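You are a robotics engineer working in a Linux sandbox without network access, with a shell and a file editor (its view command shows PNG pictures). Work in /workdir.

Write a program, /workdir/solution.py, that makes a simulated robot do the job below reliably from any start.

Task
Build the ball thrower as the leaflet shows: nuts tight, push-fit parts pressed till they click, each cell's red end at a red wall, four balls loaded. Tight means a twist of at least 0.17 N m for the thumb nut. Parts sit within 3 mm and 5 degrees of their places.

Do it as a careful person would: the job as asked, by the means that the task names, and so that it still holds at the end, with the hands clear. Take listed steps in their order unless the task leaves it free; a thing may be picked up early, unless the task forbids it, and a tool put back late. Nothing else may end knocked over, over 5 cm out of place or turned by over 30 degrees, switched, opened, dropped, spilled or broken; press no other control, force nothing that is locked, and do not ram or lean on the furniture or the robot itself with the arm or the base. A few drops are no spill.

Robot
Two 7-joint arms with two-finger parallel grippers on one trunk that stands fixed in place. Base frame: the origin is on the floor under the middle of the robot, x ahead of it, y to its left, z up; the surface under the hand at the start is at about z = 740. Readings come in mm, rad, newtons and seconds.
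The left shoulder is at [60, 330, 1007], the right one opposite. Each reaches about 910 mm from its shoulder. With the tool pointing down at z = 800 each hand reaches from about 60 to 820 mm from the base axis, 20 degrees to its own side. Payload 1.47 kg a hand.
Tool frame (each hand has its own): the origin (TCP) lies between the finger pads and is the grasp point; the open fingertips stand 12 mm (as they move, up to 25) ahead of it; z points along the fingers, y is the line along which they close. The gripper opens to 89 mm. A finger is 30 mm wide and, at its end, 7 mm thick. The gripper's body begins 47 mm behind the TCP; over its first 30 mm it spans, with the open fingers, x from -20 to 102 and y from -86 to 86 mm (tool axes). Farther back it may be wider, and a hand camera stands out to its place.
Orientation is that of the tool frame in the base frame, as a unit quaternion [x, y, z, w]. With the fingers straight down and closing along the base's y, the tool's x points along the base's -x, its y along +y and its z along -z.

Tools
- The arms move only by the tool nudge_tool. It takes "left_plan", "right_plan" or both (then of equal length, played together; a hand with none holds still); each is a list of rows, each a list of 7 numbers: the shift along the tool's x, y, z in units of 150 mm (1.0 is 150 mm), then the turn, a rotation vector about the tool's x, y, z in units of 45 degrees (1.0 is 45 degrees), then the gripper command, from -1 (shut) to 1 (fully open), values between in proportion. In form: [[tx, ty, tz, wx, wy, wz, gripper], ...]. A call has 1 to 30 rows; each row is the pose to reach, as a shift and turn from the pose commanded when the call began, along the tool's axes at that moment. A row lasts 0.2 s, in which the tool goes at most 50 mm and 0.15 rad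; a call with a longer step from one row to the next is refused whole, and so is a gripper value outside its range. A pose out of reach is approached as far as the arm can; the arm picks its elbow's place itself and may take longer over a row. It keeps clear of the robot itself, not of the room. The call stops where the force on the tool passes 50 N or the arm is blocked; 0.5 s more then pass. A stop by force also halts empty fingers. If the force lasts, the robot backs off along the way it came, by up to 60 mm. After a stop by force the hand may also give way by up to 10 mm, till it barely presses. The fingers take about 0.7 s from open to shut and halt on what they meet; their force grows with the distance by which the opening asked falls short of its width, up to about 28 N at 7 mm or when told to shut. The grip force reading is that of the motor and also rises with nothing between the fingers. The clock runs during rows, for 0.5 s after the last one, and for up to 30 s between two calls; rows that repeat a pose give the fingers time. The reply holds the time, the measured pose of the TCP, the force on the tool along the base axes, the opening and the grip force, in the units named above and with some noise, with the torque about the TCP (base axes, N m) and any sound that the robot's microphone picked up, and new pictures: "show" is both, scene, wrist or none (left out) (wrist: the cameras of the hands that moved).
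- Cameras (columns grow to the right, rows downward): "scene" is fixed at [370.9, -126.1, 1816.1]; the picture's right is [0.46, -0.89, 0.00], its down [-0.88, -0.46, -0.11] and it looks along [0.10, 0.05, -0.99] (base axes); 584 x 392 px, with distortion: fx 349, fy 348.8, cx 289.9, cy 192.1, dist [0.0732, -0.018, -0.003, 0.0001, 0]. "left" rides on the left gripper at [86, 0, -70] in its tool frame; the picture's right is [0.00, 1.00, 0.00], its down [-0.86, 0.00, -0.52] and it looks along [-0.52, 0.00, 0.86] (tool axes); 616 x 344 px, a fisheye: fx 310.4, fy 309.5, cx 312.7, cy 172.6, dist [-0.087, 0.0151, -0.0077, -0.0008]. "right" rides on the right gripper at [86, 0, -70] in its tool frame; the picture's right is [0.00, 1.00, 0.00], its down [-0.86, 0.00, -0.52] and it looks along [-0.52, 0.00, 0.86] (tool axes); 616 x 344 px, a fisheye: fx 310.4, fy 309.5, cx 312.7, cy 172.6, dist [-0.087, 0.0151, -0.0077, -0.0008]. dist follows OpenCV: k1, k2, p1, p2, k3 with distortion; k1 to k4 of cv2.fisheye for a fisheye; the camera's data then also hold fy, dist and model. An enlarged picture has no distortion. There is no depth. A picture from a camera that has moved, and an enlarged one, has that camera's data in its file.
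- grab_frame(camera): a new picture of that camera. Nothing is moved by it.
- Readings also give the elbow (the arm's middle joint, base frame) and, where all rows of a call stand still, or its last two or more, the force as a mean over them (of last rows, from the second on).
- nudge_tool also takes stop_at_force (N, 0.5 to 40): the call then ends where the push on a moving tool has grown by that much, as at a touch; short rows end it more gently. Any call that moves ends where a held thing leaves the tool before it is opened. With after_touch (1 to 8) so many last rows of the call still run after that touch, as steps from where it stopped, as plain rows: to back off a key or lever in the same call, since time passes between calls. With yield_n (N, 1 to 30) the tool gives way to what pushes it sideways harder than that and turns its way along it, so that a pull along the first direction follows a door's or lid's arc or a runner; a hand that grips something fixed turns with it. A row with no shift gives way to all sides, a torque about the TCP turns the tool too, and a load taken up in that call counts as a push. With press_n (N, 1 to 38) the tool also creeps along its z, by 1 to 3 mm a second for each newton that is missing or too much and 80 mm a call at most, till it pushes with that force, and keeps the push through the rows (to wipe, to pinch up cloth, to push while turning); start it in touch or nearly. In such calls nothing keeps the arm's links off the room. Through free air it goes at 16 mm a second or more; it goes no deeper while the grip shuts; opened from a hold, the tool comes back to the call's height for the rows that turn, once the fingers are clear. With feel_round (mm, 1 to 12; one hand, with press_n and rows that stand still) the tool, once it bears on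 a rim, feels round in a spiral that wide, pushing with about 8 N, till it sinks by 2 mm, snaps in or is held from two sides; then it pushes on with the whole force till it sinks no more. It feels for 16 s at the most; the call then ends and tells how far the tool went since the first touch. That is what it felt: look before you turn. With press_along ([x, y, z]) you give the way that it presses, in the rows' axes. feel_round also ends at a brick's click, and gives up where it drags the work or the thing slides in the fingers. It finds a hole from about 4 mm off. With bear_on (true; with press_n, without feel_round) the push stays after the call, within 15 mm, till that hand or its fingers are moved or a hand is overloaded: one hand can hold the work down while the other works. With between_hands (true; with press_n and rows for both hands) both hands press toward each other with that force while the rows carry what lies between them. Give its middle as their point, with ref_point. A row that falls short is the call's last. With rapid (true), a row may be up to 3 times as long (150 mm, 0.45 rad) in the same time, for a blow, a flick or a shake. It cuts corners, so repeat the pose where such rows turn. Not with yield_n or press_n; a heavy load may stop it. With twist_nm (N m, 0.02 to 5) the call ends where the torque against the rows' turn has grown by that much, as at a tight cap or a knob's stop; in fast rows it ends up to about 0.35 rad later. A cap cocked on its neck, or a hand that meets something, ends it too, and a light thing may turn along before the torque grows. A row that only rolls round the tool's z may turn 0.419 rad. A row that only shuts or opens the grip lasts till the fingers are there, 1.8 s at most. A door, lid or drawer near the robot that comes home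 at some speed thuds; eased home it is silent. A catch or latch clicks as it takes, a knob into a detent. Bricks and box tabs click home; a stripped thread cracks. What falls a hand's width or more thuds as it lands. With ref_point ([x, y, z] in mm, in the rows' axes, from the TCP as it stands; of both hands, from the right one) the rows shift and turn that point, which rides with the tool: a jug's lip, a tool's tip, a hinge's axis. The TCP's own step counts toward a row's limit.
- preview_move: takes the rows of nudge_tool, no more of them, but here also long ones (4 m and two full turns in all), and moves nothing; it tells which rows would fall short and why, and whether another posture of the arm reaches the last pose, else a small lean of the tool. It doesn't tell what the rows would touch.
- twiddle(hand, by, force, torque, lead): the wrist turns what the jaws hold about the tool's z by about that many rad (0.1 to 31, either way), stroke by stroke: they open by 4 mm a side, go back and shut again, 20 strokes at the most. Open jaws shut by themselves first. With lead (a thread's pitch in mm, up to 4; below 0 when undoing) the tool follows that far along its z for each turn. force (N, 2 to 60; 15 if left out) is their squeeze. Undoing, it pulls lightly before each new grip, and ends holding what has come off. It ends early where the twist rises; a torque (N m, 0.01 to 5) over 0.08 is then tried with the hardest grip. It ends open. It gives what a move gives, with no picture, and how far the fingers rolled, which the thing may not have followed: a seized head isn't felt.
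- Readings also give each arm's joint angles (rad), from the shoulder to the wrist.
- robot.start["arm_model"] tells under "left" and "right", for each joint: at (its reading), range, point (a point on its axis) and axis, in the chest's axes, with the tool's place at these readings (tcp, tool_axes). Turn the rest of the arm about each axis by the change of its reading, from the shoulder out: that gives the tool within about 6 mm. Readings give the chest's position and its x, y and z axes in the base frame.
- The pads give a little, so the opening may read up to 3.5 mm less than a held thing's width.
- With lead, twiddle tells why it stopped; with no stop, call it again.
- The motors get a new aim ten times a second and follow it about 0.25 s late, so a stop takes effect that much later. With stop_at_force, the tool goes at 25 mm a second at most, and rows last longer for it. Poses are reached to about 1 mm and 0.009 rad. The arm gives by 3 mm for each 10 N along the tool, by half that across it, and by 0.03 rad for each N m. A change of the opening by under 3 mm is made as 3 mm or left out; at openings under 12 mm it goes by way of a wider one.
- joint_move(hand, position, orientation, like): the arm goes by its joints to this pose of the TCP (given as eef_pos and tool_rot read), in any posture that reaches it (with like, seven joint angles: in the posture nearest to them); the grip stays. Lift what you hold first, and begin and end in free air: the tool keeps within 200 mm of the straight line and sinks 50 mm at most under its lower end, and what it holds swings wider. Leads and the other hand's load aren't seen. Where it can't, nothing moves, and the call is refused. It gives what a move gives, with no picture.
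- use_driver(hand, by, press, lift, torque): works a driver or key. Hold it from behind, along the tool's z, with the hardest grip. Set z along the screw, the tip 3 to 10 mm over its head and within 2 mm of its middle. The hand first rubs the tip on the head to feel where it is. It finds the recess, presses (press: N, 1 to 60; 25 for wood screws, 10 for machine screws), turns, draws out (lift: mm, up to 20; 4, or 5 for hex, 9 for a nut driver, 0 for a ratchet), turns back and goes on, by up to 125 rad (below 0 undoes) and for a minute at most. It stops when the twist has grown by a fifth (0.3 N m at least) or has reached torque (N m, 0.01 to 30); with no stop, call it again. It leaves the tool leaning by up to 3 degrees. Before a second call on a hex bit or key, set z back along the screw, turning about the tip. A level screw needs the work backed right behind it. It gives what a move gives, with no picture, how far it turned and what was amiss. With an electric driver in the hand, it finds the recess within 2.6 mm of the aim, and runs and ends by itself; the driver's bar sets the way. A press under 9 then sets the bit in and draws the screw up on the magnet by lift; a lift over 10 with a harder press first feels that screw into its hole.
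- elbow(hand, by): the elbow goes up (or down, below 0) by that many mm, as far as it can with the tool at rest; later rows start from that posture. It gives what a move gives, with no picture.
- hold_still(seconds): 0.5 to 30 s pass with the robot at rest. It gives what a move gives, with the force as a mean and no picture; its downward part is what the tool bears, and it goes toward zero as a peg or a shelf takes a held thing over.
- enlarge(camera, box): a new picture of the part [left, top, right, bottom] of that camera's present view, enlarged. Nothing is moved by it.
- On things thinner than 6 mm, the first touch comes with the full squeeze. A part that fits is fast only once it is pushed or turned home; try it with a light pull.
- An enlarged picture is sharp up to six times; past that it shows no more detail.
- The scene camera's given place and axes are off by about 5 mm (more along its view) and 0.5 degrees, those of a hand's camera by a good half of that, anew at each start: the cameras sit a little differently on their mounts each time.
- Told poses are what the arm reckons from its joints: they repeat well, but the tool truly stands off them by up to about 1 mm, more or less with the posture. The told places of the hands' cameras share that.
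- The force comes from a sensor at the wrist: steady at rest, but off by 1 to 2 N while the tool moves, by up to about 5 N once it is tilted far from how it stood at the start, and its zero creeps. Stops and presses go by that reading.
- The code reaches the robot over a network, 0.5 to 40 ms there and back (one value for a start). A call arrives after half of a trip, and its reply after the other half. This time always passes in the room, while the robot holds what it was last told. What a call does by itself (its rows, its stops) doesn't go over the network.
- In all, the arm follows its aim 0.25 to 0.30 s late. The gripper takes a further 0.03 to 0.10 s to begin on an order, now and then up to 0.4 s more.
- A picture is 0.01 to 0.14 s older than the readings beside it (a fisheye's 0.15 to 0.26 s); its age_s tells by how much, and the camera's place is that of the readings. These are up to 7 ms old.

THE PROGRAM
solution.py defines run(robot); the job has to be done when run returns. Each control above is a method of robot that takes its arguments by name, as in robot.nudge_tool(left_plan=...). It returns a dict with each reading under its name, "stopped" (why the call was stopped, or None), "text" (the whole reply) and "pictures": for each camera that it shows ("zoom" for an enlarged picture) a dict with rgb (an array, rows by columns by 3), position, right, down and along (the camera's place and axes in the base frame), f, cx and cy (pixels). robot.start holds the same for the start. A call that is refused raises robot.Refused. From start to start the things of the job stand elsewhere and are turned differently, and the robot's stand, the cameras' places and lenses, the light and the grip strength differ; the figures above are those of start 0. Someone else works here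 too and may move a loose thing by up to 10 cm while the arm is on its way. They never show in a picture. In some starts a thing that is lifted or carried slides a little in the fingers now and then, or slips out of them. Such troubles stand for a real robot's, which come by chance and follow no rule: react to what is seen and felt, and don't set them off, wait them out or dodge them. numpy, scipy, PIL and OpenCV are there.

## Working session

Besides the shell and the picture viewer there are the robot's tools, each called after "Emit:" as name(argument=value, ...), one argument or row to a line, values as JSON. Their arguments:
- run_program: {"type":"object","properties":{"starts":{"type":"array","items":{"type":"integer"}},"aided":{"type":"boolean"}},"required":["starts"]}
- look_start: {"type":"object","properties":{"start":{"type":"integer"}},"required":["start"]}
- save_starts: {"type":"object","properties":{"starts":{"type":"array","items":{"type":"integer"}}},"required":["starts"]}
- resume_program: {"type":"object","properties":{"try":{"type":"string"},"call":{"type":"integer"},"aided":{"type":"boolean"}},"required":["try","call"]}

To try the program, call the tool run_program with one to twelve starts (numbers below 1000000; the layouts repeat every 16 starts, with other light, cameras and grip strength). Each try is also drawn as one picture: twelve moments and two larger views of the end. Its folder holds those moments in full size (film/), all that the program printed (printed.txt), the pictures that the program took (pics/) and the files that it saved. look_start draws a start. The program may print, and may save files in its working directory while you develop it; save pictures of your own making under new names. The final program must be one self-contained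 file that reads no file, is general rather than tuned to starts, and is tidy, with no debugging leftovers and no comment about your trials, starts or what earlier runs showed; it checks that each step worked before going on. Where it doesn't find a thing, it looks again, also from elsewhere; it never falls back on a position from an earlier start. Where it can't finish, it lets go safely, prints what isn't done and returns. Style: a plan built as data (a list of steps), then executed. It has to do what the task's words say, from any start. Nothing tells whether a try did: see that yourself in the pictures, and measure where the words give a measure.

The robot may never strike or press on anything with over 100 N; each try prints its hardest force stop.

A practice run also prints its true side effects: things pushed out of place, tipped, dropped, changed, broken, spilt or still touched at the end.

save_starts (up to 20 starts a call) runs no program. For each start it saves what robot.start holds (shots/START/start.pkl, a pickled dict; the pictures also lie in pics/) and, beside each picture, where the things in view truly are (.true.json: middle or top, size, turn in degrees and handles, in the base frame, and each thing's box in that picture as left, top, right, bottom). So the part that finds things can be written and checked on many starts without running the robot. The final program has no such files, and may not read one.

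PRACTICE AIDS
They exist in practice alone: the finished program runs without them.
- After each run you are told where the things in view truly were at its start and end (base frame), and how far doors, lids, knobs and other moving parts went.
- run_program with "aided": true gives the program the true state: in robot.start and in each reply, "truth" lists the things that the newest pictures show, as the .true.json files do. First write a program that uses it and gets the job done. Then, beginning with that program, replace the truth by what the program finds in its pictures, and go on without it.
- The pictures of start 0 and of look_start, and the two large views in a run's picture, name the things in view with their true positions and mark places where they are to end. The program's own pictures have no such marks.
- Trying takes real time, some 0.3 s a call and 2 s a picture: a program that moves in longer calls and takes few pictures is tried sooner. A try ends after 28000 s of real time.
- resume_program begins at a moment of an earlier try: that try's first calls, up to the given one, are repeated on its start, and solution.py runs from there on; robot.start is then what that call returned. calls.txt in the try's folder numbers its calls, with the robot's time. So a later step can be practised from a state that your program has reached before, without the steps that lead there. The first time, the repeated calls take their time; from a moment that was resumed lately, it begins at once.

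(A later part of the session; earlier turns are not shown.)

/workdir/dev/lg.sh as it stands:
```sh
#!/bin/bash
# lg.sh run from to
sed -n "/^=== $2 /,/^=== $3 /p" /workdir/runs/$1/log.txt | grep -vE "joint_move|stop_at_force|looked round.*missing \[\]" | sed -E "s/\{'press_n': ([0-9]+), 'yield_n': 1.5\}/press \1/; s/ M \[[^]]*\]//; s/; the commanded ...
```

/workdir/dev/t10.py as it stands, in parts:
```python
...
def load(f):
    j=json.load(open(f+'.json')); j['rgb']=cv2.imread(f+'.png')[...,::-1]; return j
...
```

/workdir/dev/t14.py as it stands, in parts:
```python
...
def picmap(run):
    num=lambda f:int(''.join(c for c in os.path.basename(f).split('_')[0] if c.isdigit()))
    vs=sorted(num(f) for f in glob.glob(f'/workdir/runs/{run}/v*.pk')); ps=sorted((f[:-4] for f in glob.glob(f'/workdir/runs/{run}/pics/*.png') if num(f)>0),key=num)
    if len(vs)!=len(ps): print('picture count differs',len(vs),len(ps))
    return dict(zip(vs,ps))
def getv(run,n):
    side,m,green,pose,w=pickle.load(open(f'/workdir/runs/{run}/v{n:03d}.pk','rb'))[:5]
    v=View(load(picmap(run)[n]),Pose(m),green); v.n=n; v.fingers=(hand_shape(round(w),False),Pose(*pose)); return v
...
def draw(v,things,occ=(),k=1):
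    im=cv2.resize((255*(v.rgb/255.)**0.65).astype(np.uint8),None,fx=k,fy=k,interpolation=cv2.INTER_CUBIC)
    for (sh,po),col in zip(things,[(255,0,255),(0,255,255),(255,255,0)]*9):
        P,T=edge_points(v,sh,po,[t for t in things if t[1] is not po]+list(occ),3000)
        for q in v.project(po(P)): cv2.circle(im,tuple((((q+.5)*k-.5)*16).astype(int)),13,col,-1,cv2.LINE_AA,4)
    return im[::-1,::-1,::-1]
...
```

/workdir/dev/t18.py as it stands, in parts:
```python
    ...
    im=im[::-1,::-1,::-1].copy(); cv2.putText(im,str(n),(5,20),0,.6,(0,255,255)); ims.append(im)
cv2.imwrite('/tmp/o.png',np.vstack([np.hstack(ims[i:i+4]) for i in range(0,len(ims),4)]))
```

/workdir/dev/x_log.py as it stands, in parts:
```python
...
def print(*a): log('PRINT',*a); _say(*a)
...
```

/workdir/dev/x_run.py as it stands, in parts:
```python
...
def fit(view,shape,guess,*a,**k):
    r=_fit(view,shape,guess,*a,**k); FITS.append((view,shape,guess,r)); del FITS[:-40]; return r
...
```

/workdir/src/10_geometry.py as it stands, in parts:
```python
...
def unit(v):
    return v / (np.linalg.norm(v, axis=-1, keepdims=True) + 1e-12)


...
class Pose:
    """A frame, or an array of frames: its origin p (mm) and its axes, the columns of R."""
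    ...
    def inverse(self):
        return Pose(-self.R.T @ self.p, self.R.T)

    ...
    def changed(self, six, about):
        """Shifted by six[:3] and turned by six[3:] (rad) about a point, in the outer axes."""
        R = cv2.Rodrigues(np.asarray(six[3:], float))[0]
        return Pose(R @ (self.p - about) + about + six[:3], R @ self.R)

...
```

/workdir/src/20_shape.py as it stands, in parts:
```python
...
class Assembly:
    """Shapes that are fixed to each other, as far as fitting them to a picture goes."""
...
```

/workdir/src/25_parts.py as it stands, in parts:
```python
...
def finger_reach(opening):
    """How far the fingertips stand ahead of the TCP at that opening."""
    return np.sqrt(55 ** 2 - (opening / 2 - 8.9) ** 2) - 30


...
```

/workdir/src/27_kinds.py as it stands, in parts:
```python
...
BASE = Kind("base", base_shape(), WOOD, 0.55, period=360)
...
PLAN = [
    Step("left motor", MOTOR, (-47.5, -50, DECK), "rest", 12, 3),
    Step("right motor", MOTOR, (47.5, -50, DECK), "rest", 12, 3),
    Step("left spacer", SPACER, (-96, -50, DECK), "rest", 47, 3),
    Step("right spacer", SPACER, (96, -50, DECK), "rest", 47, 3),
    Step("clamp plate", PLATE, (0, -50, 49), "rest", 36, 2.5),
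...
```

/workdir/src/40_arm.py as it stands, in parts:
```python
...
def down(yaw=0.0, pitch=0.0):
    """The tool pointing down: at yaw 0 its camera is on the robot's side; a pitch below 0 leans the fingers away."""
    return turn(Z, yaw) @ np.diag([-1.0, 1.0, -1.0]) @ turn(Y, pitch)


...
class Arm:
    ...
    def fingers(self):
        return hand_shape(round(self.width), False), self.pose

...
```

```bash
cd /workdir && for r in runs/020_*; do echo -n "$r: "; grep -E "^  #[0-9]+ base" $r/log.txt | head -2 | sed -E 's/ +/ /g' | tr '\n' '|'; echo; done; cat dev/t20.py; dev/lg.sh 021_start13 14 15 | head -40
```

```text
runs/020_start0: 
runs/020_start1: 
runs/020_start12: 
runs/020_start13: 
runs/020_start4: 
runs/020_start5: 
runs/020_start64: 
runs/020_start7: 
runs/020_start9: 
runs/020_start96: 
exec(open('/workdir/dev/t14.py').read())
for run in sys.argv[1:]:
    s=int(run.split('start')[1]); S=pickle.load(open(f'runs/{run}/state00.pk','rb')); tr=truth(s)
    print(run,[(a[0][0],a[1]) for a in S['arms']],np.array(S['levels']))
    for t,k in zip(S['things'],[BASE]+[p.kind for p in PLAN]):
        if t[1] is None: print(k.name,'lost'); continue
        p=Pose(*t[1])(k.shape.middle); e=min((p-q(k.shape.middle) for kk,q in tr if kk is k),key=np.linalg.norm); print(k.name.split()[-1],e.round(1),end='; ')
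    print()
=== 14 feeder after call 507 t=930.4 real 1652
 plan left cost 7.1 lean 10 direct True from [-164.9 93.83 1.51] up [0. 0. 1.] cpu 0.0
 #510 located feeder [-164.84 93.88 1.98] flat False sup 0.38
 [938.0] picked w 54.1 in hand vs plan [-0.34 -0.66 0.01 -0.11 0.12 0.08] sup 0.57
PRINT feeder: the base is not where it was
 #517 load moved [ 0.07 -0.22 0.13 -0.06 0.01 0.15] sup [0.54] w 54.1
 #522 [954.2] looked round left eye [ 61.43 -48.71 239.4 ] missing ['base'] cpu 0.4 level 747.7
 #524 [957.4] looked round left eye [-63.23 -3.7 314.41] missing ['base'] cpu 0.4 level 747.7
 #526 [960.6] looked round left eye [ 27.53 73.92 300.88] missing ['base'] cpu 0.4 level 747.7
 #528 [963.8] looked round left eye [-147.77 21.53 286.11] missing ['base'] cpu 0.0 level 747.7
 #532 [972.2] looked round right eye [170.92 15.17 287.94] missing ['base'] cpu 0.0 level 747.7
 #536 [980.8] looked round left eye [106.72 -69.05 252.36] missing ['base'] cpu 0.4 level 747.7
 #538 [985.4] looked round left eye [-291.16 41.18 294.89] missing ['base'] cpu 0.2 level 747.7
 #542 [993.8] looked round right eye [308.52 63.64 301.06] missing ['base'] cpu 0.2 level 747.7
 #544 [996.8] looked round right eye [360.45 -16.06 234.09] missing ['base'] cpu 0.0 level 747.7
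 #546 [999.6] looked round right eye [176.9 -26.59 234.11] missing ['base'] cpu 0.2 level 747.7
 #550 [1008.0] looked round left eye [ 69.66 -77.1 218.82] missing ['base'] cpu 0.4 level 747.7
 #552 [1011.6] looked round left eye [-104.97 -64.87 219.42] missing ['base'] cpu 0.2 level 747.7
 #554 [1016.0] looked round left eye [-344.28 -30.52 230.38] missing ['base'] cpu 0.0 level 747.7
 #558 [1024.9] looked round right eye [358.62 181.47 233.91] missing ['base'] cpu 0.0 level 747.7
 #560 [1027.7] looked round right eye [174.82 176.81 233.41] missing ['base'] cpu 0.2 level 747.7
 #562 [1031.2] looked round right eye [ 46. 146.49 230.15] missing ['base'] cpu 0.2 level 747.7
 #566 GONE feeder [-164.52 94.59 1.89]
 #567 identify base at [ 0.36 0.94 -0.1 ] up [ 0. -0.01 1. ] sup 0.38 match 0.48 flat False sure False cpu 0.5
 #568 identify feeder at [-166.85 149.64 1.5 ] up [-0. 0. 1.] sup 0.54 match 0.81 flat True sure True cpu 2.8
 #566 [1042.6] looked round left eye [-166.47 169.93 230.79] missing ['base'] cpu 4.3 level 747.7
 #570 [1050.1] looked round left eye [-353.74 167.26 231.69] missing ['base'] cpu 0.0 level 747.7
 #574 [1058.3] looked round right eye [ 451.84 -153.89 268.46] missing ['base'] cpu 0.0 level 747.7
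 #576 [1062.2] looked round right eye [ 157.88 -227.36 268.95] missing ['base'] cpu 0.4 level 747.7
 #580 [1068.4] looked round left eye [-106.8 -201.04 266.91] missing ['base'] cpu 0.2 level 747.7
 #582 [1072.9] looked round left eye [-504.48 -158.81 279.18] missing ['base'] cpu 0.0 level 747.7
 #584 [1076.1] looked round left eye [-532.09 78.75 274.4 ] missing ['base'] cpu 0.0 level 747.7
 #588 [1086.3] looked round right eye [523.23 176.17 284.42] missing ['base'] cpu 0.0 level 747.7
PRINT feeder: no base is to be seen
 #592 [1095.6] looked round left eye [ 61.68 -50.2 237.83] missing ['base'] cpu 0.3 level 747.7
 #594 [1098.7] looked round left eye [-63.4 -5.2 315.22] missing ['base'] cpu 0.3 level 747.7
 #596 [1101.9] looked round left eye [ 27.22 74. 300.4 ] missing ['base'] cpu 0.3 level 747.7
 #598 [1105.0] looked round left eye [-150.04 22.12 286.11] missing ['base'] cpu 0.0 level 747.7
 #602 [1113.5] looked round right eye [170.1 15.31 286.14] missing ['base'] cpu 0.0 level 747.7
 #606 [1122.2] looked round left eye [106.18 -69.81 253.77] missing ['base'] cpu 0.3 level 747.7
```

```bash
cd /workdir && ls runs/020_start1 | head -20; head -c 1500 runs/020_start1/log.txt; for r in runs/020_*; do echo -n "$r: "; grep -E "level" $r/log.txt | sed -E 's/.*level/level/' | uniq | tr '\n' '|'; echo; done; python3 dev/t20.py 021_start13 021_start0
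```

```text
calls.txt
film
film.png
log.txt
o007_base.jpg
o008_base.jpg
o009_plate.jpg
o010_plate.jpg
o011_feeder.jpg
o012_tube.jpg
o013_ball.jpg
o014_ball.jpg
o015_motor.jpg
o016_motor.jpg
o017_nut.jpg
o018_knob.jpg
o019_knob.jpg
o020_knob.jpg
o021_spacer.jpg
o022_spacer.jpg
     #1 [6.0] joint_move {'hand': 'left'} p [ 359.6  300.2 1006.7] F [ 0.3 -0.1  0.1] M [ 0.01  0.04 -0.01] w 88.7 | 
     #3 [8.4] joint_move {'hand': 'right'} p [ 359.8 -330.3 1006.9] F [-0.2 -0.1  0. ] M [ 0.01 -0.02  0.  ] w 88.7 | 
   #7 identify base at [506.84  -8.7  738.89] up [-0. -0.  1.] sup 0.09 match 0.64 flat True sure False cpu 0.7
   #8 identify base at [606.15  24.24 748.11] up [0. 0. 1.] sup 0.54 match 0.83 flat True sure True cpu 0.7
   #9 identify clamp plate at [124.81 508.5   -0.27] up [-0. -0.  1.] sup 0.08 match 0.79 flat True sure False cpu 0.4
   #10 identify clamp plate at [ 14.48 327.18  -0.18] up [-0. -0.  1.] sup 0.15 match 0.66 flat True sure False cpu 0.3
   #11 identify feeder at [-175.3    84.77   -0.2 ] up [ 0. -0.  1.] sup 0.57 match 0.95 flat False sure True cpu 0.5
   #12 identify tube at [-85.09 164.64   0.16] up [-0. -0.  1.] sup 0.71 match 0.75 flat True sure True cpu 0.3
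   #13 identify ball at [-250.1   154.7    19.42] up [-0.  0.  1.] sup 0.82 match 0.95 flat True sure True cpu 0.2
   #14 identify ball at [-321.02   84.89   18.41] up [-0. -0.  1.] sup 0.80 match 0.95 flat False sure True cpu 0.2
   #15 identify motor at [-169.9     4.81    0.08] up [-0.  0.  1.] sup 0.54 match 0.81 flat True sure True cpu 0.3
   #16 identify motor at [-229.72    4.88    0.02] up [-0.  0.  1.] sup 0.47 match 0.89 flat True sure True cpu 0.3
   #17 identify thumb nut at [-289.96  -55.24   -0.05] up [-0. -0.  1.] sup 0.76 match 0.98 flat True sure Trueruns/020_start0: level 745.0|
runs/020_start1: level 748.1|
runs/020_start12: level 745.0|level 747.3|
runs/020_start13: level 745.0|
runs/020_start4: level 745.0|
runs/020_start5: level 745.0|
runs/020_start64: level 745.0|
runs/020_start7: level 748.5|
runs/020_start9: level 745.0|
runs/020_start96: level 745.0|
021_start13 [(array([-0.98,  3.33,  0.41]), True), (array([ 1.11, -1.68, -5.45]), True)] [749.09 746.66 748.4 ]
base [-1.  -1.8  0.4]; motor [-0.5 -2.1  1.2]; motor [-0.5 -2.4  1.1]; spacer [-0.8 -1.9  0.8]; spacer [-2.6  2.4 -4.9]; plate [ 9.  -1.6  2.9]; nut [-0.6 -1.2  1. ]; nut [-1.1 -1.1  1.1]; flywheel [-0.2  2.3  0.8]; flywheel [-0.1  1.4  0.7]; cell [ 0.9  0.9 -2.6]; cell [ 0.9  1.8 -1.1]; board [ 1.   0.6 -2.4]; knob [0.6 1.6 1. ]; servo [1.4 1.8 1. ]; feeder [ 0.4 -2.1  1.2]; tube [ 0.4 -3.5  1.9]; ball [ 0.1 -2.2  0.9]; ball [-0.6 -2.2  0.8]; ball [-0.4 -1.9  0.7]; ball [-0.  -1.9 -0.2]; 
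021_start0 [(array([-0.12,  1.46, -3.57]), True), (array([ 1.65, -0.39,  1.13]), True)] [748.55 748.02 747.41]
base [-0.4 -0.2  0. ]; motor [-0.8 -0.9  0.6]; motor [-0.8 -0.6  0.6]; spacer [-1.2 -0.3  0.5]; spacer [-1.7 -0.2  0.4]; plate [-1.  -0.7  0.2]; nut [-1.1  0.5  0.4]; nut [-0.9  0.4  0.4]; flywheel [-1.2 -0.3  0.3]; flywheel [-0.9 -0.7  0.3]; cell [-0.9 -0.1  0.4]; cell [-0.8 -0.1  0.3]; board [-0.8 -0.7  0.5]; knob [-0.9 -0.5  0.5]; servo [-0.9 -0.3  0.5]; feeder [ 0.3 -0.8  0.3]; tube [ 0.6 -2.   0.4]; ball [-0.8 -1.6  0.3]; ball [-0.6 -1.4  0.3]; ball [-0.  -0.4 -0.8]; ball [ 0.3 -0.6 -1.6]; 
```

```bash
cd /workdir && cat > /tmp/a.py <<'E'
exec(open('/workdir/dev/t14.py').read())
import re
rng=np.random.default_rng(0)
ims=[]
for run,items in (('021_start13',((515,14),(496,13),(337,7),(354,8),(52,0),(121,4))),('021_start0',((444,14),(470,15),(495,16),(299,7),(62,0)))):
    pm=picmap(run)
    for n,k in items:
        n=min(x for x in pm if x>=n and pm[x].endswith('zoom'))
        S=pickle.load(open(f'runs/{run}/state{k:02d}.pk','rb')); B=Pose(*S['things'][0][1]); v=getv(run,n)
        sol=[(kk.shape,B.inverse()*Pose(*t[1])) for kk,t in zip([BASE]+[s.kind for s in PLAN],S['things']) if t[0]=='fitted']
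        A=Assembly([(BASE.shape,Pose())]+sol); kind=PLAN[k].kind; tool=v.fingers[1]; g=kind.grips[0]
        held=tool*Pose(g.point+down()@[0,0,g.depths[0]-finger_reach(g.width)],down()).inverse()
        oth=[v.fingers,(kind.shape,held)]
        p,q=fit(v,A,B,(2,2,3,.2,.2,.5),oth,4); p2,q2=fit(v,A,B,(8,8,3,.2,.2,3),oth,14)
        false=[fit(v,A,B.changed(np.r_[unit(rng.standard_normal(2))*rng.uniform(25,100),0,0,0,rng.normal()*.1],B.p),(8,8,3,.2,.2,3),oth,14)[1] for _ in range(8)]
        print(run,n,PLAN[k].name,'narrow %.2f'%q,B.inverse()(p.p),'wide %.2f'%q2,B.inverse()(p2.p),'false',np.sort(false)[::-1][:4])
        if n in(515,444): ims.append(cv2.resize(np.ascontiguousarray(draw(v,[(A,p)],oth)),(700,700)))
cv2.imwrite('/tmp/o.png',np.hstack(ims))
E
export OMP_NUM_THREADS=1; python3 /tmp/a.py | cut -c1-170
```

```text
021_start13 515 feeder narrow 0.26 [-0.46 -0.34  0.49] wide 0.25 [-0.32 -0.39  0.41] false [0.1  0.09 0.08 0.08]
021_start13 497 servo narrow 0.00 [0. 0. 0.] wide 0.00 [0. 0. 0.] false [0. 0. 0. 0.]
021_start13 337 left flywheel narrow 0.40 [-0.07  0.64 -1.86] wide 0.44 [ 0.    0.71 -1.93] false [0.33 0.24 0.18 0.18]
021_start13 354 right flywheel narrow 0.34 [ 0.42  0.18 -1.46] wide 0.38 [ 0.53  0.35 -1.78] false [0.34 0.22 0.14 0.11]
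021_start13 52 left motor narrow 0.41 [-0.83  0.88  0.2 ] wide 0.41 [-0.83  0.88  0.2 ] false [0.16 0.1  0.1  0.09]
021_start13 121 clamp plate narrow 0.31 [-0.42  3.07 -1.81] wide 0.43 [-3.67  2.91 -1.39] false [0.17 0.16 0.16 0.16]
021_start0 444 feeder narrow 0.34 [-0.2  -0.8  -0.76] wide 0.37 [-0.69 -1.14 -1.29] false [0.11 0.11 0.1  0.1 ]
021_start0 470 tube narrow 0.45 [-0.03 -0.3  -0.51] wide 0.44 [-0.06 -0.27 -0.6 ] false [0.15 0.15 0.13 0.13]
021_start0 495 first ball narrow 0.47 [-0.07  0.31 -0.47] wide 0.47 [-0.04  0.29 -0.41] false [0.14 0.14 0.13 0.13]
021_start0 299 left flywheel narrow 0.49 [-0.33 -0.49  0.73] wide 0.51 [-0.31 -0.41  0.61] false [0.29 0.27 0.15 0.14]
021_start0 62 left motor narrow 0.45 [ 0.13 -0.43 -0.89] wide 0.45 [ 0.13 -0.43 -0.88] false [0.26 0.13 0.13 0.13]
```

View /tmp/o.png

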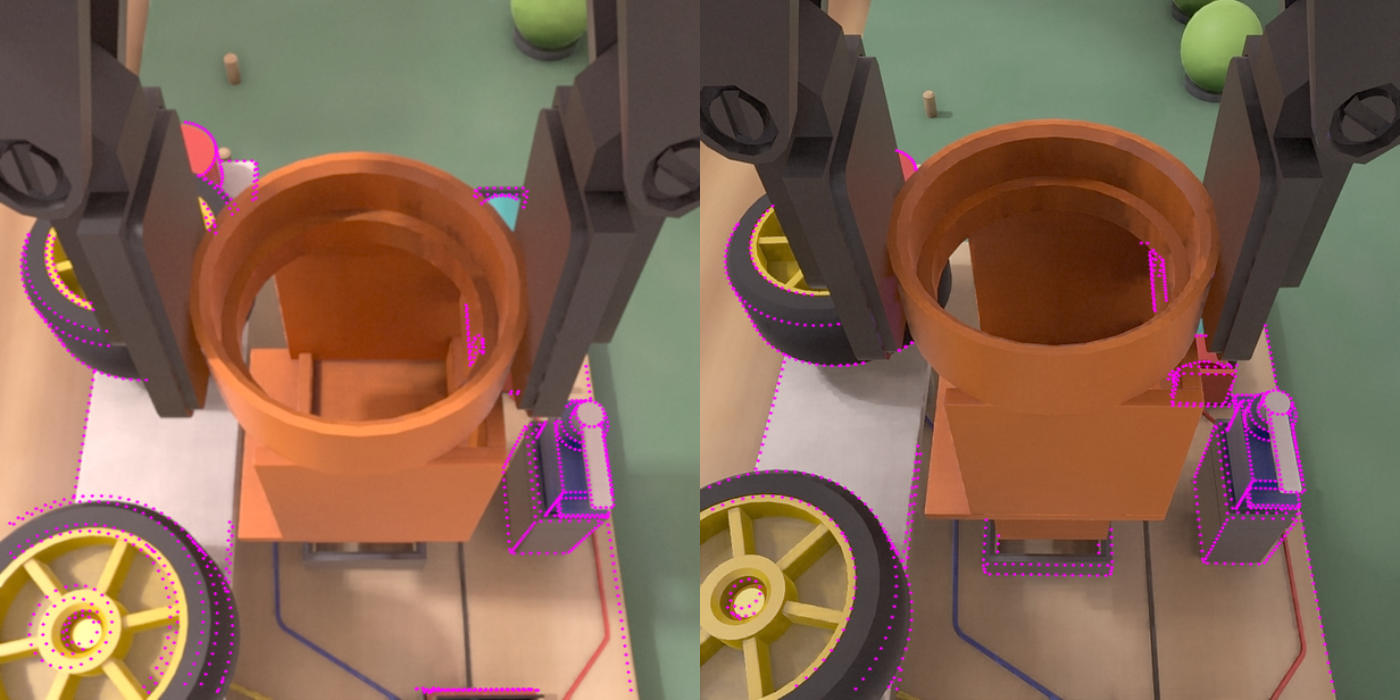

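```bash
cd /workdir && sort runs/021_start0/printed.txt | cut -c1-150 | uniq -c; sort runs/021_start13/printed.txt | cut -c1-150| uniq -c; grep -B4 -m2 "steps farther" runs/021_start0/log.txt | cut -c1-260; grep -B4 -m2 "did not arrive" runs/021_start0/log.txt | cut -c1-260; for r in 021_start0 021_start13; do awk '/^=== /{if(l)print s" :: "l; s=$3" "$4; l=""} /inspect fitted/{l=$0} END{print s" :: "l}' runs/$r/log.txt | sed -E 's/ +/ /g' | cut -c1-130; done
```

```text
      1 Not done: first ball, second ball, third ball, fourth ball
      4 first ball: it is not in its seat
      1 first ball: no ball is to be seen
      4 first ball: the left hand did not arrive (out of reach)
      5 first ball: the right arm refused: row 1 steps farther than a row can; nothing moved
      1 giving up on the first ball
      1 right flywheel: the flywheel is not where it was
      1 right motor: the left hand did not arrive (stopped in row 5 (left hand): the held thing left the tool; the commanded pose is now the measured one)
      1 Not done: feeder, tube, first ball, second ball, third ball, fourth ball
      2 back cell: the fingers did not close on the cell
      1 clamp plate: it would not go in
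     13 feeder: no base is to be seen
      1 feeder: the base is not where it was
      1 front cell: the right hand did not arrive (stopped in row 4 (right hand): the held thing left the tool; the commanded pose is now the measured one)
      1 giving up on the feeder
      1 left thumb nut: the left hand did not arrive (stopped in row 5 (left hand): the held thing left the tool; the commanded pose is now the measured one)
     #1064 [1835.2] joint_move {'hand': 'right'} p [ 360.2 -329.8 1007.1] F [-0.4  1.  -1.6] M [-0.17 -0.05  0.01] w 88.3 | 
  #1066 [1838.8] looked round left eye [-128.62 -430.35  269.04] missing ['ball'] cpu 0.1 level 747.7
     #1068 [1842.9] joint_move {'hand': 'left'} p [ 359.8  300.  1007.5] F [-0.5 -0.2  0.3] M [ 0.05 -0.05  0.03] w 88.3 | 
     #1069 [1848.3]  {} p [170.8 209.4 952.4] F [ 0.   1.  -1.7] M [-0.12  0.05  0.02] w 88.3 | right hand out of reach, approached as far as the arm can: row 24 (row 24: the arm would meet the other arm; short by 9.0 mm and 0.0 rad)
PRINT first ball: the right arm refused: row 1 steps farther than a row can; nothing moved
--
     #1145 [1991.6] joint_move {'hand': 'right'} p [ 360.2 -329.8 1007.2] F [-0.4  0.5 -2. ] M [-0.1  -0.05  0.01] w 88.3 | 
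  #1147 [1995.2] looked round left eye [-127.2  -428.94  268.74] missing ['ball'] cpu 0.1 level 747.7
     #1149 [1999.4] joint_move {'hand': 'left'} p [ 360.2  300.6 1007. ] F [-0.3 -0.1  0.7] M [ 0.03 -0.03  0.03] w 88.3 | 
     #1150 [2004.8]  {} p [173.1 213.5 951.2] F [-0.2  0.8 -2.2] M [-0.09  0.03  0.02] w 88.3 | right hand out of reach, approached as far as the arm can: row 24 (row 24: the arm would meet the other arm; short by 6.0 mm and 0.0 rad)
PRINT first ball: the right arm refused: row 1 steps farther than a row can; nothing moved
  #71 located motor [-229.89    4.09    0.14] flat True sup 0.62
     #72 [89.0]  {'stop_at_force': 6} p [511.7 182.3 786.1] F [-0.2  0.3  0.1] M [-0.04 -0.03  0.  ] w 38.1 | 
  [90.0] picked w 24.3 in hand vs plan [ 0.49  0.09  0.47 -0.01  0.07  0.2 ] sup 0.61
     #75 [91.5]  {} p [503.8 136.1 845.8] F [-0.1  0.8 -0.3] M [-0.12 -0.02  0.  ] w 0.0 | stopped in row 5 (left hand): the held thing left the tool; the commanded pose is now the measured one
PRINT right motor: the left hand did not arrive (stopped in row 5 (left hand): the held thing left the tool; the commanded pose is now the measured one)
--
  #739 [1242.8] looked round right eye [ 251.76 -202.05  278.73] missing ['ball'] cpu 0.0 level 747.7
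     #741 [1246.2] joint_move {'hand': 'right'} p [ 360.6 -329.6 1007. ] F [ 0.5  1.3 -1.3] M [-0.21  0.09  0.01] w 88.3 | 
  #743 [1249.0] looked round left eye [-136.12 -308.52  283.76] missing ['ball'] cpu 0.1 level 747.7
     #744 [1250.9]  {} p [197.  263.8 936.9] F [-0.1  0.1  0.5] M [0.04 0.03 0.02] w 88.3 | left hand out of reach, approached as far as the arm can: row 6 (row 6: the arm would meet the robot's body; short by 5.0 mm and 0.017 rad)
PRINT first ball: the left hand did not arrive (out of reach)
left motor :: #68 [80.6] inspect fitted [ 0.46 -0.02 0.45 0.1 -0.05 -0. ] sup 0.70 (1.34) match 0.65 view 0.88
right motor :: #93 [118.5] inspect fitted [-0.61 -0.93 0.73 -0.41 -0.05 0. ] sup 0.66 (1.26) match 0.67 view 0.88
left spacer :: #107 [140.0] inspect fitted [-1.15 0.62 -0.37 0.38 -1.17 0. ] sup 0.76 (1.15) match 0.86 view 0.91
right spacer :: #123 [168.8] inspect fitted [ 1.13 0.57 -0.76 -0.08 -1.62 0. ] sup 0.83 (1.26) match 0.64 view 0.92
clamp plate :: #137 [193.0] inspect fitted [ 0.14 -0.39 -0.57 -0.28 -0.1 -0.1 ] sup 0.82 (1.18) match 0.85 view 0.79
left thumb :: #218 [314.4] inspect fitted [-0.17 -0.57 -0.46 -0.04 -0.05 0. ] sup 0.74 (1.13) match 0.98 view 1.00
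right thumb :: #290 [431.7] inspect fitted [-0.6 0.04 -0.87 -0.03 -0.57 -0. ] sup 0.64 (0.99) match 0.98 view 1.00
left flywheel :: #307 [478.0] inspect fitted [ 0.26 -0.24 -0.16 0.06 -0.33 -0. ] sup 0.66 (1.33) match 0.75 view 1.00
right flywheel :: #331 [517.8] inspect fitted [-0.17 -0.56 -1.4 -0.29 -0.69 -0. ] sup 0.69 (1.38) match 0.76 view 1.00
front cell :: #359 [571.7] inspect fitted [-0.09 0.08 -0.87 0.57 -0.06 -0. ] sup 0.79 (1.12) match 0.93 view 0.99
back cell :: #379 [604.5] inspect fitted [-0.01 0.04 -0.65 0.24 0.26 0. ] sup 0.85 (1.21) match 0.90 view 0.92
control board :: #403 [643.5] inspect fitted [ 0.54 0.43 -0.91 0.76 -0.18 0.74] sup 0.41 (0.82) match 0.73 view 0.96
knob after :: #418 [664.9] inspect fitted [-0.23 0.01 -0.02 -0.43 -0.09 -0. ] sup 0.55 (1.09) match 0.68 view 1.00
servo after :: #434 [687.1] inspect fitted [-0.57 -0.19 1.67 -0.68 0.47 -0.2 ] sup 0.63 (1.14) match 0.90 view 0.94
feeder after :: #460 [731.5] inspect fitted [-0.01 -0.05 0.72 0.22 -0. -0.01] sup 0.62 (1.04) match 0.97 view 1.00
tube after :: #486 [775.7] inspect fitted [-0.25 -0.43 -0.19 -0.48 -0.34 -0. ] sup 0.80 (1.17) match 0.80 view 1.00
first ball :: 
left motor :: #60 [84.0] inspect fitted [ 0.97 -1.25 1.09 -0.13 0.07 -0. ] sup 0.58 (1.12) match 0.68 view 0.88
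right motor :: #76 [123.5] inspect fitted [-0.24 -0.48 0.37 0.02 -0.05 -0. ] sup 0.58 (1.11) match 0.75 view 0.89
left spacer :: #92 [162.7] inspect fitted [-1.4 -0.51 -0.03 -0.22 -1.47 -0. ] sup 0.80 (1.21) match 0.85 view 0.92
right spacer :: #111 [208.2] inspect fitted [-1.7 -0.04 -2.25 0.39 0.32 -0. ] sup 0.67 (1.02) match 0.72 view 0.91
clamp plate :: #162 [339.1] inspect fitted [-0.31 0.39 -0.64 -0.51 -0. 0.08] sup 0.83 (1.18) match 0.85 view 0.78
left thumb :: #249 [464.2] inspect fitted [-0.18 0.05 0.17 0.37 -0.27 -0. ] sup 0.75 (1.15) match 0.97 view 1.00
right thumb :: #329 [588.8] inspect fitted [ 0.39 -0.65 -0.51 0.5 -0.33 -0. ] sup 0.62 (0.96) match 0.98 view 1.00
left flywheel :: #346 [633.2] inspect fitted [ 0.81 -0.54 -0.52 0.35 -0.33 0. ] sup 0.54 (1.08) match 0.81 view 1.00
right flywheel :: #370 [688.1] inspect fitted [-0.4 -0.76 0.4 0.52 -0.33 -0. ] sup 0.55 (1.09) match 0.73 view 1.00
front cell :: #400 [749.8] inspect fitted [ 0.16 0.04 0.4 -0.55 1.02 -0. ] sup 0.76 (1.09) match 0.87 view 1.00
back cell :: #446 [830.6] inspect fitted [ 0.43 0. 0.37 -0.22 0.45 0. ] sup 0.83 (1.18) match 0.90 view 0.93
control board :: #472 [875.1] inspect fitted [ 0.41 0.56 -0.68 0.7 0.09 0.07] sup 0.46 (0.93) match 0.73 view 0.95
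knob after :: #489 [899.9] inspect fitted [ 0.21 0.06 -1.22 -0.99 0.42 0. ] sup 0.54 (1.08) match 0.91 view 1.00
servo after :: #507 [930.4] inspect fitted [ 0.77 -0.02 3.22 0.18 -0.58 0.15] sup 0.65 (1.19) match 0.94 view 1.00
feeder after :: 
```

```bash
cd /workdir && dev/lg.sh 021_start13 0 7 130 | grep -vE "twist_nm|#[0-9]+ base|inspect fitted" | head -120
```

```text
=== 0 left motor after call 44 t=45.1 real 109
 plan left cost 4.2 lean 0 direct True from [-229.52 5.83 0.71] up [0. 0. 1.] cpu 0.3
 #47 located motor [-230.19 5.21 0.27] flat True sup 0.52
 [54.0] picked w 24.0 in hand vs plan [ 0.19 0.61 0.02 0.23 0.08 -0.3 ] sup 0.60
 #52 load moved [ 0.29 0.01 -0.03 -0.1 0. -0. ] sup [0.54] w 24.0
 touch at [ 0.1 0.02 12.39 -0.19 -0.07 0. ]
 #55 [62.3] press 7 F [ 0.2 -2.2 0.2] w 24.0 | 
 pressed to [-0.52 -1.12 6.09 0.14 0.05 0.11]
 #56 [79.6] {'press_n': 10, 'feel_round': 2} F [0.9 0.3 6.3] w 24.0 | : [0.2, -0.2, 0.0]
 pressed to [-0.12 -1.1 0.29 -0.15 -0.18 0.11]
 #57 [81.5] press 1 F [0.6 2.1 1.7] w 24.0 | 
 pressed to [ 0.51 -1.55 0.59 0.47 -0.19 0. ]
 inserted True clicked False off [ 0.51 -1.55 0.59 0.47 -0.19 0. ]
=== 1 right motor after call 60 t=84.0 real 172
 plan left cost 4.4 lean 0 direct True from [-168.68 4.78 0.78] up [0. 0. 1.] cpu 0.1
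 #63 located motor [-169.28 4.47 0.3 ] flat True sup 0.55
 [93.0] picked w 24.3 in hand vs plan [-0.18 0.07 -0.2 -0.47 -0.08 -0. ] sup 0.55
 #68 load moved [ 0.22 0.18 0.11 0.04 -0.09 -0.05] sup [0.55] w 24.3
 touch at [ 0.07 -0.59 11.68 -0.02 0.01 0. ]
 #71 [101.5] press 7 F [-0.1 -1.8 -0.8] w 24.3 | 
 pressed to [-0.33 -2.12 6.08 0.09 0.05 0. ]
 #72 [119.0] {'press_n': 10, 'feel_round': 2} F [-4. 0.1 8.9] w 24.3 | : [0.3, 4.4, 0.0]
 pressed to [-4.49 -1.39 -0.42 0.3 0.13 0.11]
 #73 [121.0] press 1 F [-0.8 -0.5 2.9] w 24.3 | 
 pressed to [-4.74 -2.21 -0.62 0.09 0.05 -0.83]
 inserted True clicked False off [-4.74 -2.21 -0.62 0.09 0.05 -0.83]
=== 2 left spacer after call 76 t=123.5 real 262
 plan left cost 3.7 lean 0 direct True from [-164.81 -62.12 0.44] up [0. 0. 1.] cpu 0.2
 #79 located spacer [-165.44 -62.38 -0.09] flat True sup 0.66
 [130.9] picked w 14.7 in hand vs plan [ 0.28 0.11 0.22 -0.13 0.12 0.15] sup 0.46
 #84 load moved [ 0.56 0.08 -0.03 0.6 0.04 0.01] sup [0.44] w 14.7
 touch at [ 0.23 0.05 47.37 0.12 0.11 0.1 ]
 #87 [139.0] press 7 F [-0.4 -0.7 0.4] w 14.7 | 
 pressed to [-0.17 -1.19 38.97 0.12 0.11 -0. ]
 #88 [158.3] {'press_n': 10, 'feel_round': 2} F [-2. -1.9 7.5] w 14.1 | : [-1.8, 4.2, -0.6]
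 pressed to [-3.95 -2.81 1.07 0.28 0.07 -0.41]
 #89 [160.3] press 1 F [-1. -2.7 2.5] w 14.1 | 
 pressed to [-3.99 -3.52 1.17 -0.08 0. 0.15]
 inserted True clicked False off [-3.99 -3.52 1.17 -0.08 0. 0.15]
=== 3 right spacer after call 92 t=162.7 real 348
 plan left cost 4.1 lean 0 direct True from [-218.95 -62.4 -5.24] up [ 0.02 -0.02 1. ] cpu 0.1
 #95 located spacer [-215.87 -60.9 -0.07] flat True sup 0.58
 re-plan [-2.55 -2.52 5.07 0.98 -0.86 -0. ]
 plan left cost 3.9 lean 0 direct True from [-215.87 -60.9 -0.07] up [-0. -0.01 1. ] cpu 0.1
 #98 identify spacer at [-216.07 -60.96 -0.01] up [0.01 0. 1. ] sup 0.54 match 0.95 flat True sure True cpu 0.7
 #98 located spacer [-216.07 -60.96 -0.01] flat True sup 0.54
 [175.5] picked w 14.1 in hand vs plan [-0.68 0.33 0.32 -0.06 0.07 -0.08] sup 0.66
 #103 load moved [ 0.12 -0. -0.04 0.14 0.02 0. ] sup [0.64] w 14.1
 touch at [ 0.08 -0.24 44.65 0.31 0.03 -0. ]
 #106 [184.3] press 7 F [-0.5 -0.2 0.4] w 14.1 | 
 pressed to [-0.33 -1.48 36.35 -0.13 0.24 -0. ]
 #107 [203.8] {'press_n': 10, 'feel_round': 2} F [ 1.2 -0.2 6.8] w 14.1 | : [-0.6, 2.9, -0.1]
 pressed to [-3.06 -1.1 -0.75 0.57 0.01 -0. ]
 #108 [205.7] press 1 F [ 2.2 -1.6 0.6] w 14.1 | 
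 pressed to [-3.23 -2.72 -0.65 0.17 0.1 0.11]
 inserted True clicked False off [-3.23 -2.72 -0.65 0.17 0.1 0.11]
=== 4 clamp plate after call 111 t=208.2 real 440
 plan right cost 5.3 lean 0 direct True from [176.83 51.9 12.5 ] up [0. 0.01 1. ] cpu 0.0
 #116 located clamp plate [175.7 49.04 13.44] flat False sup 0.35
 [222.9] picked w 41.9 in hand vs plan [ 1.13 -0.32 0.2 -0.3 -0.02 -0.36] sup 0.66
 #121 load moved [ 0.47 0.64 0.33 -0.12 -0.05 0.13] sup [0.62, 0.64] w 41.9
 touch at [-0.57 0.08 35.82 0.08 0.3 0.16]
 #124 [232.4] press 7 F [-0.9 -0.1 6.8] w 41.9 | 
 pressed to [-0.79 0.26 35.52 -0.34 0.07 0.25]
 #125 [249.2] {'press_n': 10, 'feel_round': 2} F [ 0.1 -1.4 9.1] w 41.9 | : [-0.7, 1.1, 0.2]
 pressed to [-1.64 -0.32 35.42 -0.27 -0.01 0.89]
 #126 [251.1] press 1 F [-0.6 0.3 -0.2] w 41.9 | 
 pressed to [-1.3 -3. 36.32 0.06 -0.03 0.25]
 inserted False clicked False off [-1.3 -3. 36.32 0.06 -0.03 0.25]
 #129 load moved [-0.35 0.15 -0.08 0.08 -0.03 0.14] sup [0.62] w 41.9
 touch at [-1.04 1.14 36.54 -0.32 0.05 0.55]
 #132 [260.2] press 7 F [ 0. -0.5 6.9] w 41.9 | 
 pressed to [-0.49 0.68 36.24 -0.47 0.22 0.55]
 #133 [277.0] {'press_n': 10, 'feel_round': 3.5} F [-0.6 -0.4 8.5] w 41.9 | : [1.0, 0.1, -0.9]
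 pressed to [-0.69 1.77 35.34 -0.35 -0.6 0.3 ]
 #134 [278.9] press 1 F [ 0.2 0.1 -0.2] w 41.9 | 
 pressed to [ 0.43 1.57 37.34 -0.29 0.69 -0.84]
 inserted False clicked False off [ 0.43 1.57 37.34 -0.29 0.69 -0.84]
 #137 load moved [-0.36 -0.03 -0.2 0.13 -0.05 -0.04] sup [0.61] w 41.9
 touch at [-0.39 0.64 35.86 0.18 -0.01 0.14]
 #140 [288.0] press 7 F [-0.1 -0.6 6.9] w 41.9 | 
 pressed to [-0.78 0.4 35.76 -0.22 0.09 0.14]
 #141 [304.8] {'press_n': 10, 'feel_round': 5} F [1. 0.1 8. ] w 41.9 | : [-4.4, 0.2, -1.0]
 pressed to [-0.48 -3.99 34.76 -0.33 1.23 0.3 ]
 #142 [306.7] press 1 F [0.2 0. 2. ] w 41.9 | 
 pressed to [ 0.79 -5.78 36.66 0.08 -0.41 0.55]
 inserted False clicked False off [ 0.79 -5.78 36.66 0.08 -0.41 0.55]
PRINT clamp plate: it would not go in
 #145 load moved [-7.28 -0.94 -0.27 0.37 -0.02 0.04] sup [0.67, 0.77] w 41.9
 plan right cost 5.3 lean 0 direct True from [180.37 49.85 13.95] up [ 0. -0.02 -1. ] cpu 0.0
 #151 located clamp plate [180.78 50.03 13.73] flat False sup 0.35
 [325.1] picked w 41.9 in hand vs plan [ 0.14 -0.42 0.35 -0.26 0.06 -0.03] sup 0.79
 #156 load moved [ 0.07 0.49 -0.03 0.03 0.12 -0.08] sup [0.71] w 41.9
 #159 [336.6] press 1 F [-0.4 0. 0.3] w 41.9 | 
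 pressed to [ 0.35 -0.4 0.28 0.27 0.17 -0.05]
 inserted True clicked False off [ 0.35 -0.4 0.28 0.27 0.17 -0.05]
=== 5 left thumb nut after call 162 t=339.1 real 657
 plan left cost 3.6 lean 0 direct True from [-335.72 -61.49 1.38] up [ 0. -0. 1.] cpu 0.2
 #167 located thumb nut [-336.68 -61.3 0.6 ] flat True sup 0.67
 [352.6] picked w 24.3 in hand vs plan [ 1.23 0.42 0.43 0.02 -0.09 0.03] sup 0.53
 #171 [354.2] {} F [-0.5 0. 1.1] w 0.0 |  5 (left hand): the held thing left the tool
PRINT left thumb nut: the left hand did not arrive ( 5 (left hand): the held thing left the tool
 #174 identify thumb nut at [-316.95 -67.87 0.4 ] up [0. 0. 1.] sup 0.65 match 0.97 flat True sure True cpu 0.9
 plan left cost 3.6 lean 0 direct True from [-316.95 -67.87 0.4 ] up [0. 0. 1.] cpu 0.2
 #177 located thumb nut [-317.33 -68.55 0.54] flat True sup 0.70
 [365.1] picked w 24.8 in hand vs plan [ 0.9 0.16 -0.09 -0.19 -0.08 0.17] sup 0.53
 #182 load moved [ 0.01 0.31 -0.17 -1.06 -0.07 0.02] sup [0.65] w 24.8
 touch at [-0.3 -0.12 5.89 0.08 0.16 0. ]
 #185 [374.1] press 1 F [-0.7 0.3 1. ] w 24.3 | 
 pressed to [-0.3 -0.12 5.89 0.08 0.16 0. ]
 inserted True clicked False off [-0.3 -0.12 5.89 0.08 0.16 0. ]
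=== 6 right thumb nut after call 249 t=464.2 real 822
 plan left cost 3.9 lean 0 direct True from [-279.34 -48.07 1.16] up [ 0. -0. 1.] cpu 0.1
 #253 located thumb nut [-280.76 -48.46 0.77] flat True sup 0.66
 [475.4] picked w 24.3 in hand vs plan [ 0.04 0.52 -0.58 0.11 0.04 -0.07] sup 0.70
 #258 load moved [-0.14 -0.05 0.13 -0.03 0.04 -0. ] sup [0.72] w 24.3
 touch at [ 0.34 0.14 9.18 -0.15 0.22 -0. ]
 #261 [485.1] press 7 F [-2.1 0.4 6.9] w 24.3 | 
 pressed to [ 0.47 -0.25 8.78 0.11 0.2 -0. ]
 #262 [491.6] {'press_n': 10, 'feel_round': 2} F [-0.9 0.2 1.9] w 24.3 | : [-0.7, -0.4, -3.8] /  7 (left hand): it sank and bears 
```

```bash
cd /workdir && for r in 021_start0 021_start13; do dev/lg.sh $r 9 14 120 | grep -E "===|touch at|pressed to|snap|inspect|PRINT|picked|plan " ; done | cut -c1-110
```

```text
=== 9 front cell after call 331 t=517.8 real 840
 plan right cost 6.0 lean 10 direct True from [330.08 -50.62 9.94] up [-1. -0. -0.] cpu 3.1
 [528.4] picked w 18.4 in hand vs plan [ 0.35 -0.58 0.74 0.2 0.03 -0.09] sup 0.63
 touch at [ 5.67 -0.01 17.26 -0.27 9.04 0.41]
 touch at [ 0.28 0.53 5.66 0.22 0.04 -0.13]
 pressed to [-0.42 0.45 0.66 0.15 -1.01 -0.13]
 pressed to [ 0.34 -0.97 0.56 0.46 -0.52 -0.32]
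 #349 [549.7] inspect fitted [-0.01 -0.23 1.39 -0.59 0.92 0. ] sup 0.56 (0.80) match 0.81 view 0.86
 #353 [560.1] inspect fitted [-0.23 0.21 2.07 -0.27 5.48 -0. ] sup 0.79 (1.13) match 0.91 view 0.95
 #356 [568.2] press 30 F [-1.1 1.2 26.7] w 0.0 | heard: snap
 #359 [571.7] inspect fitted [-0.09 0.08 -0.87 0.57 -0.06 -0. ] sup 0.79 (1.12) match 0.93 view 0.99
=== 10 back cell after call 359 t=571.7 real 924
 plan right cost 4.0 lean 0 direct True from [329.68 5.04 9.94] up [-1. -0. -0.] cpu 0.0
 [583.6] picked w 18.4 in hand vs plan [-0.41 -0.45 -0.91 -0.04 -0.01 -0. ] sup 0.59
 touch at [ 5.12 0.26 17.49 0.22 9.25 -0.21]
 touch at [ 0.41 -0.13 7.29 0. -0.16 -0.13]
 #375 [600.0] press 22 F [-3.1 -1.6 20.1] w 18.4 | heard: snap
 pressed to [-0.09 -0.12 -2.01 -0.56 -0.41 0.03]
 pressed to [ 1.17 -1.75 -2.01 -0.15 -0.65 0.03]
 #379 [604.5] inspect fitted [-0.01 0.04 -0.65 0.24 0.26 0. ] sup 0.85 (1.21) match 0.90 view 0.92
=== 11 control board after call 379 t=604.5 real 975
 plan right cost 4.6 lean 0 direct True from [253.87 21.89 0.8 ] up [0. 0. 1.] cpu 0.2
 [613.2] picked w 30.0 in hand vs plan [ 0.13 -0.51 -0.39 -0.09 0.79 -0.25] sup 0.47
 touch at [ 0.68 -0.13 4.49 0.06 0.01 -0.16]
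 pressed to [ 1.48 -0.25 0.69 -0.35 0.09 0. ]
 pressed to [ 1.38 -0.15 -0.01 0.05 0.5 0. ]
 pressed to [ 1.74 -1.56 1.09 -0.18 0.09 0. ]
 #395 [628.5] inspect fitted [-0.04 -0.17 1.63 -0.31 -0.94 -0.53] sup 0.44 (0.89) match 0.66 view 1.00
 #397 [632.5] inspect fitted [ 0.66 -0. 0.52 0.71 -0.11 0.97] sup 0.39 (0.79) match 0.70 view 0.97
 #400 [640.0] press 30 F [-2. -0.7 27.1] w 0.0 | heard: snap
 #403 [643.5] inspect fitted [ 0.54 0.43 -0.91 0.76 -0.18 0.74] sup 0.41 (0.82) match 0.73 view 0.96
=== 12 knob after call 403 t=643.5 real 1029
 plan right cost 3.6 lean 0 direct True from [252.11 85.95 0.83] up [-0. 0. 1.] cpu 0.1
 [651.0] picked w 18.9 in hand vs plan [-0.94 -0.68 -0.26 -0.19 0.34 -0.04] sup 0.60
 touch at [-0.37 0.09 1.28 0.04 0.19 0. ]
 #414 [660.3] press 22 F [ 0. -0.5 19.3] w 18.9 | heard: snap
 pressed to [-0.07 -0.01 -0.32 -0.61 0.34 0.16]
 pressed to [ 0.5 -1.32 -0.22 -0.2 0.1 0.24]
 #418 [664.9] inspect fitted [-0.23 0.01 -0.02 -0.43 -0.09 -0. ] sup 0.55 (1.09) match 0.68 view 1.00
=== 13 servo after call 418 t=664.9 real 1062
 plan right cost 3.3 lean 0 direct True from [242.86 -44.63 0.82] up [ 0. -0. 1.] cpu 0.0
 [671.8] picked w 11.9 in hand vs plan [-0.08 -0.66 0.05 -0.34 -0.17 -0.23] sup 0.55
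 touch at [-0. 0.15 9.21 -0.15 -0.26 0.09]
 pressed to [ 0.68 -0.86 4.11 -0.24 -0.18 0.09]
 #430 [682.5] press 22 F [-1.6 0. 20.1] w 11.9 | heard: snap
 pressed to [ 0.29 -0.45 1.91 -0.23 -0.5 -0.07]
 pressed to [ 0.68 -1.56 1.71 0.01 -0.58 0.17]
 #434 [687.1] inspect fitted [-0.57 -0.19 1.67 -0.68 0.47 -0.2 ] sup 0.63 (1.14) match 0.90 view 0.94
=== 14 feeder after call 434 t=687.1 real 1102
=== 9 front cell after call 370 t=688.1 real 1211
 plan right cost 13.0 lean 30 direct False from [341.56 -43.57 7.09] up [-1. 0. -0.] cpu 6.4
 [702.2] picked w 18.4 in hand vs plan [ 0.37 0.59 0.19 -0.77 0.12 -0.27] sup 0.43
PRINT front cell: the right hand did not arrive ( 4 (right hand): the held thing left the tool
 plan left cost 11.7 lean 20 direct True from [339.18 -49.68 10.55] up [ 1. -0. 0.09] cpu 7.0
 [728.4] picked w 18.4 in hand vs plan [-1.71 -0.12 -0.97 0.04 -1.73 -0.25] sup 0.54
 touch at [-7.09 -0.03 15.76 0.01 8.85 -0.2 ]
 touch at [-0.8 0.26 4.56 -0.11 0.03 0.23]
 #396 [745.4] press 22 F [-3. 0.3 19.3] w 17.9 | heard: snap
 pressed to [-1.18 0.03 -2.14 0.37 0.01 0.32]
 pressed to [-1.44 -1.7 -2.14 0.16 -0.06 0.11]
 #400 [749.8] inspect fitted [ 0.16 0.04 0.4 -0.55 1.02 -0. ] sup 0.76 (1.09) match 0.87 view 1.00
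=== 10 back cell after call 400 t=749.8 real 1333
 plan right cost 13.5 lean 30 direct False from [337.93 11.82 8.47] up [-1. -0. -0.01] cpu 1.5
PRINT back cell: the fingers did not close on the cell
 plan right cost 13.5 lean 30 direct False from [339.09 11.1 8.57] up [-1. -0. -0.] cpu 1.6
PRINT back cell: the fingers did not close on the cell
 plan right cost 13.4 lean 30 direct False from [339.15 11.16 8.76] up [-1. -0. -0.] cpu 1.6
 [783.5] picked w 18.4 in hand vs plan [-0.25 0.73 0.2 -1. 0.03 -0.05] sup 0.58
 plan left cost 4.4 lean 0 direct True from [-212.88 -5.98 7.36] up [-1. 0. 0.] cpu 0.0
 [811.7] picked w 18.4 in hand vs plan [-0.45 0.03 0.07 -0.47 0.36 -0.09] sup 0.48
 touch at [-4.79 -0.44 16.12 -0. 8.89 0. ]
 touch at [-0.14 0.49 6.92 -0.15 0.14 -0.07]
 #442 [826.2] press 22 F [-3.8 1.9 19.9] w 18.4 | heard: snap
 pressed to [-0.11 -0.01 0.32 0.9 0.02 -0.08]
 pressed to [-0.69 -1.66 0.32 0.17 -0.03 -0.16]
 #446 [830.6] inspect fitted [ 0.43 0. 0.37 -0.22 0.45 0. ] sup 0.83 (1.18) match 0.90 view 0.93
=== 11 control board after call 446 t=830.6 real 1463
 plan right cost 5.6 lean 0 direct True from [265.1 26.17 -2.14] up [-0. 0. 1.] cpu 0.2
 [844.3] picked w 30.1 in hand vs plan [ 0.59 0.45 -0.43 -0.16 0.05 0.17] sup 0.32
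 touch at [ 1.09 0.23 4.3 0.13 0.09 -0.08]
 pressed to [ 1.02 -0.18 0.4 -0.19 0.26 -0.07]
 pressed to [1.5 0.15 0. 0.34 1.21 0.08]
 pressed to [ 1.72 -1.64 1.2 -0.18 0.26 0.26]
 #464 [859.5] inspect fitted [-0.22 0.16 1.56 0.37 0.12 0.07] sup 0.43 (0.86) match 0.68 view 0.99
 #466 [863.6] inspect fitted [ 0.27 0.56 0.49 1. -0.07 0.84] sup 0.39 (0.79) match 0.75 view 0.95
 #469 [871.6] press 30 F [-1.5 -0.7 26.6] w 0.0 | heard: snap
 #472 [875.1] inspect fitted [ 0.41 0.56 -0.68 0.7 0.09 0.07] sup 0.46 (0.93) match 0.73 view 0.95
=== 12 knob after call 472 t=875.1 real 1543
 plan right cost 4.6 lean 0 direct True from [265.8 87.22 1.46] up [-0. 0. 1.] cpu 0.2
 [882.5] picked w 18.9 in hand vs plan [ 1.02 0.85 -0.09 0.01 -0.03 0.15] sup 0.60
 touch at [-0.22 -0.33 0.38 -0.22 -0.32 0. ]
 #483 [892.0] press 22 F [-1.2 -1.5 20. ] w 18.9 | heard: snap
 pressed to [ 0.19 -0.5 -0.92 -0.38 -0.15 -0.08]
 pressed to [ 1. -2.04 -0.92 -0.54 0.02 0.09]
 #489 [899.9] inspect fitted [ 0.21 0.06 -1.22 -0.99 0.42 0. ] sup 0.54 (1.08) match 0.91 view 1.00
=== 13 servo after call 489 t=899.9 real 1595
 plan left cost 7.5 lean 20 direct True from [256.26 -41.24 1.36] up [-0. -0. 1.] cpu 0.1
 [914.4] picked w 12.0 in hand vs plan [-0.5 -0.93 -1.78 -0.74 0.52 0.27] sup 0.55
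 touch at [ 0.04 -0.49 8.26 -0.09 -0.03 -0.1 ]
 pressed to [-0.05 -0.59 2.36 0.25 0.1 -0.12]
 #503 [925.4] press 22 F [-2.8 -0.2 20.3] w 12.0 | heard: snap
 pressed to [-0.34 -0.82 1.16 0.75 0.25 -0.11]
 pressed to [-0.21 -1.11 1.26 0.55 0.1 0.02]
 #507 [930.4] inspect fitted [ 0.77 -0.02 3.22 0.18 -0.58 0.15] sup 0.65 (1.19) match 0.94 view 1.00
=== 14 feeder after call 507 t=930.4 real 1652
```

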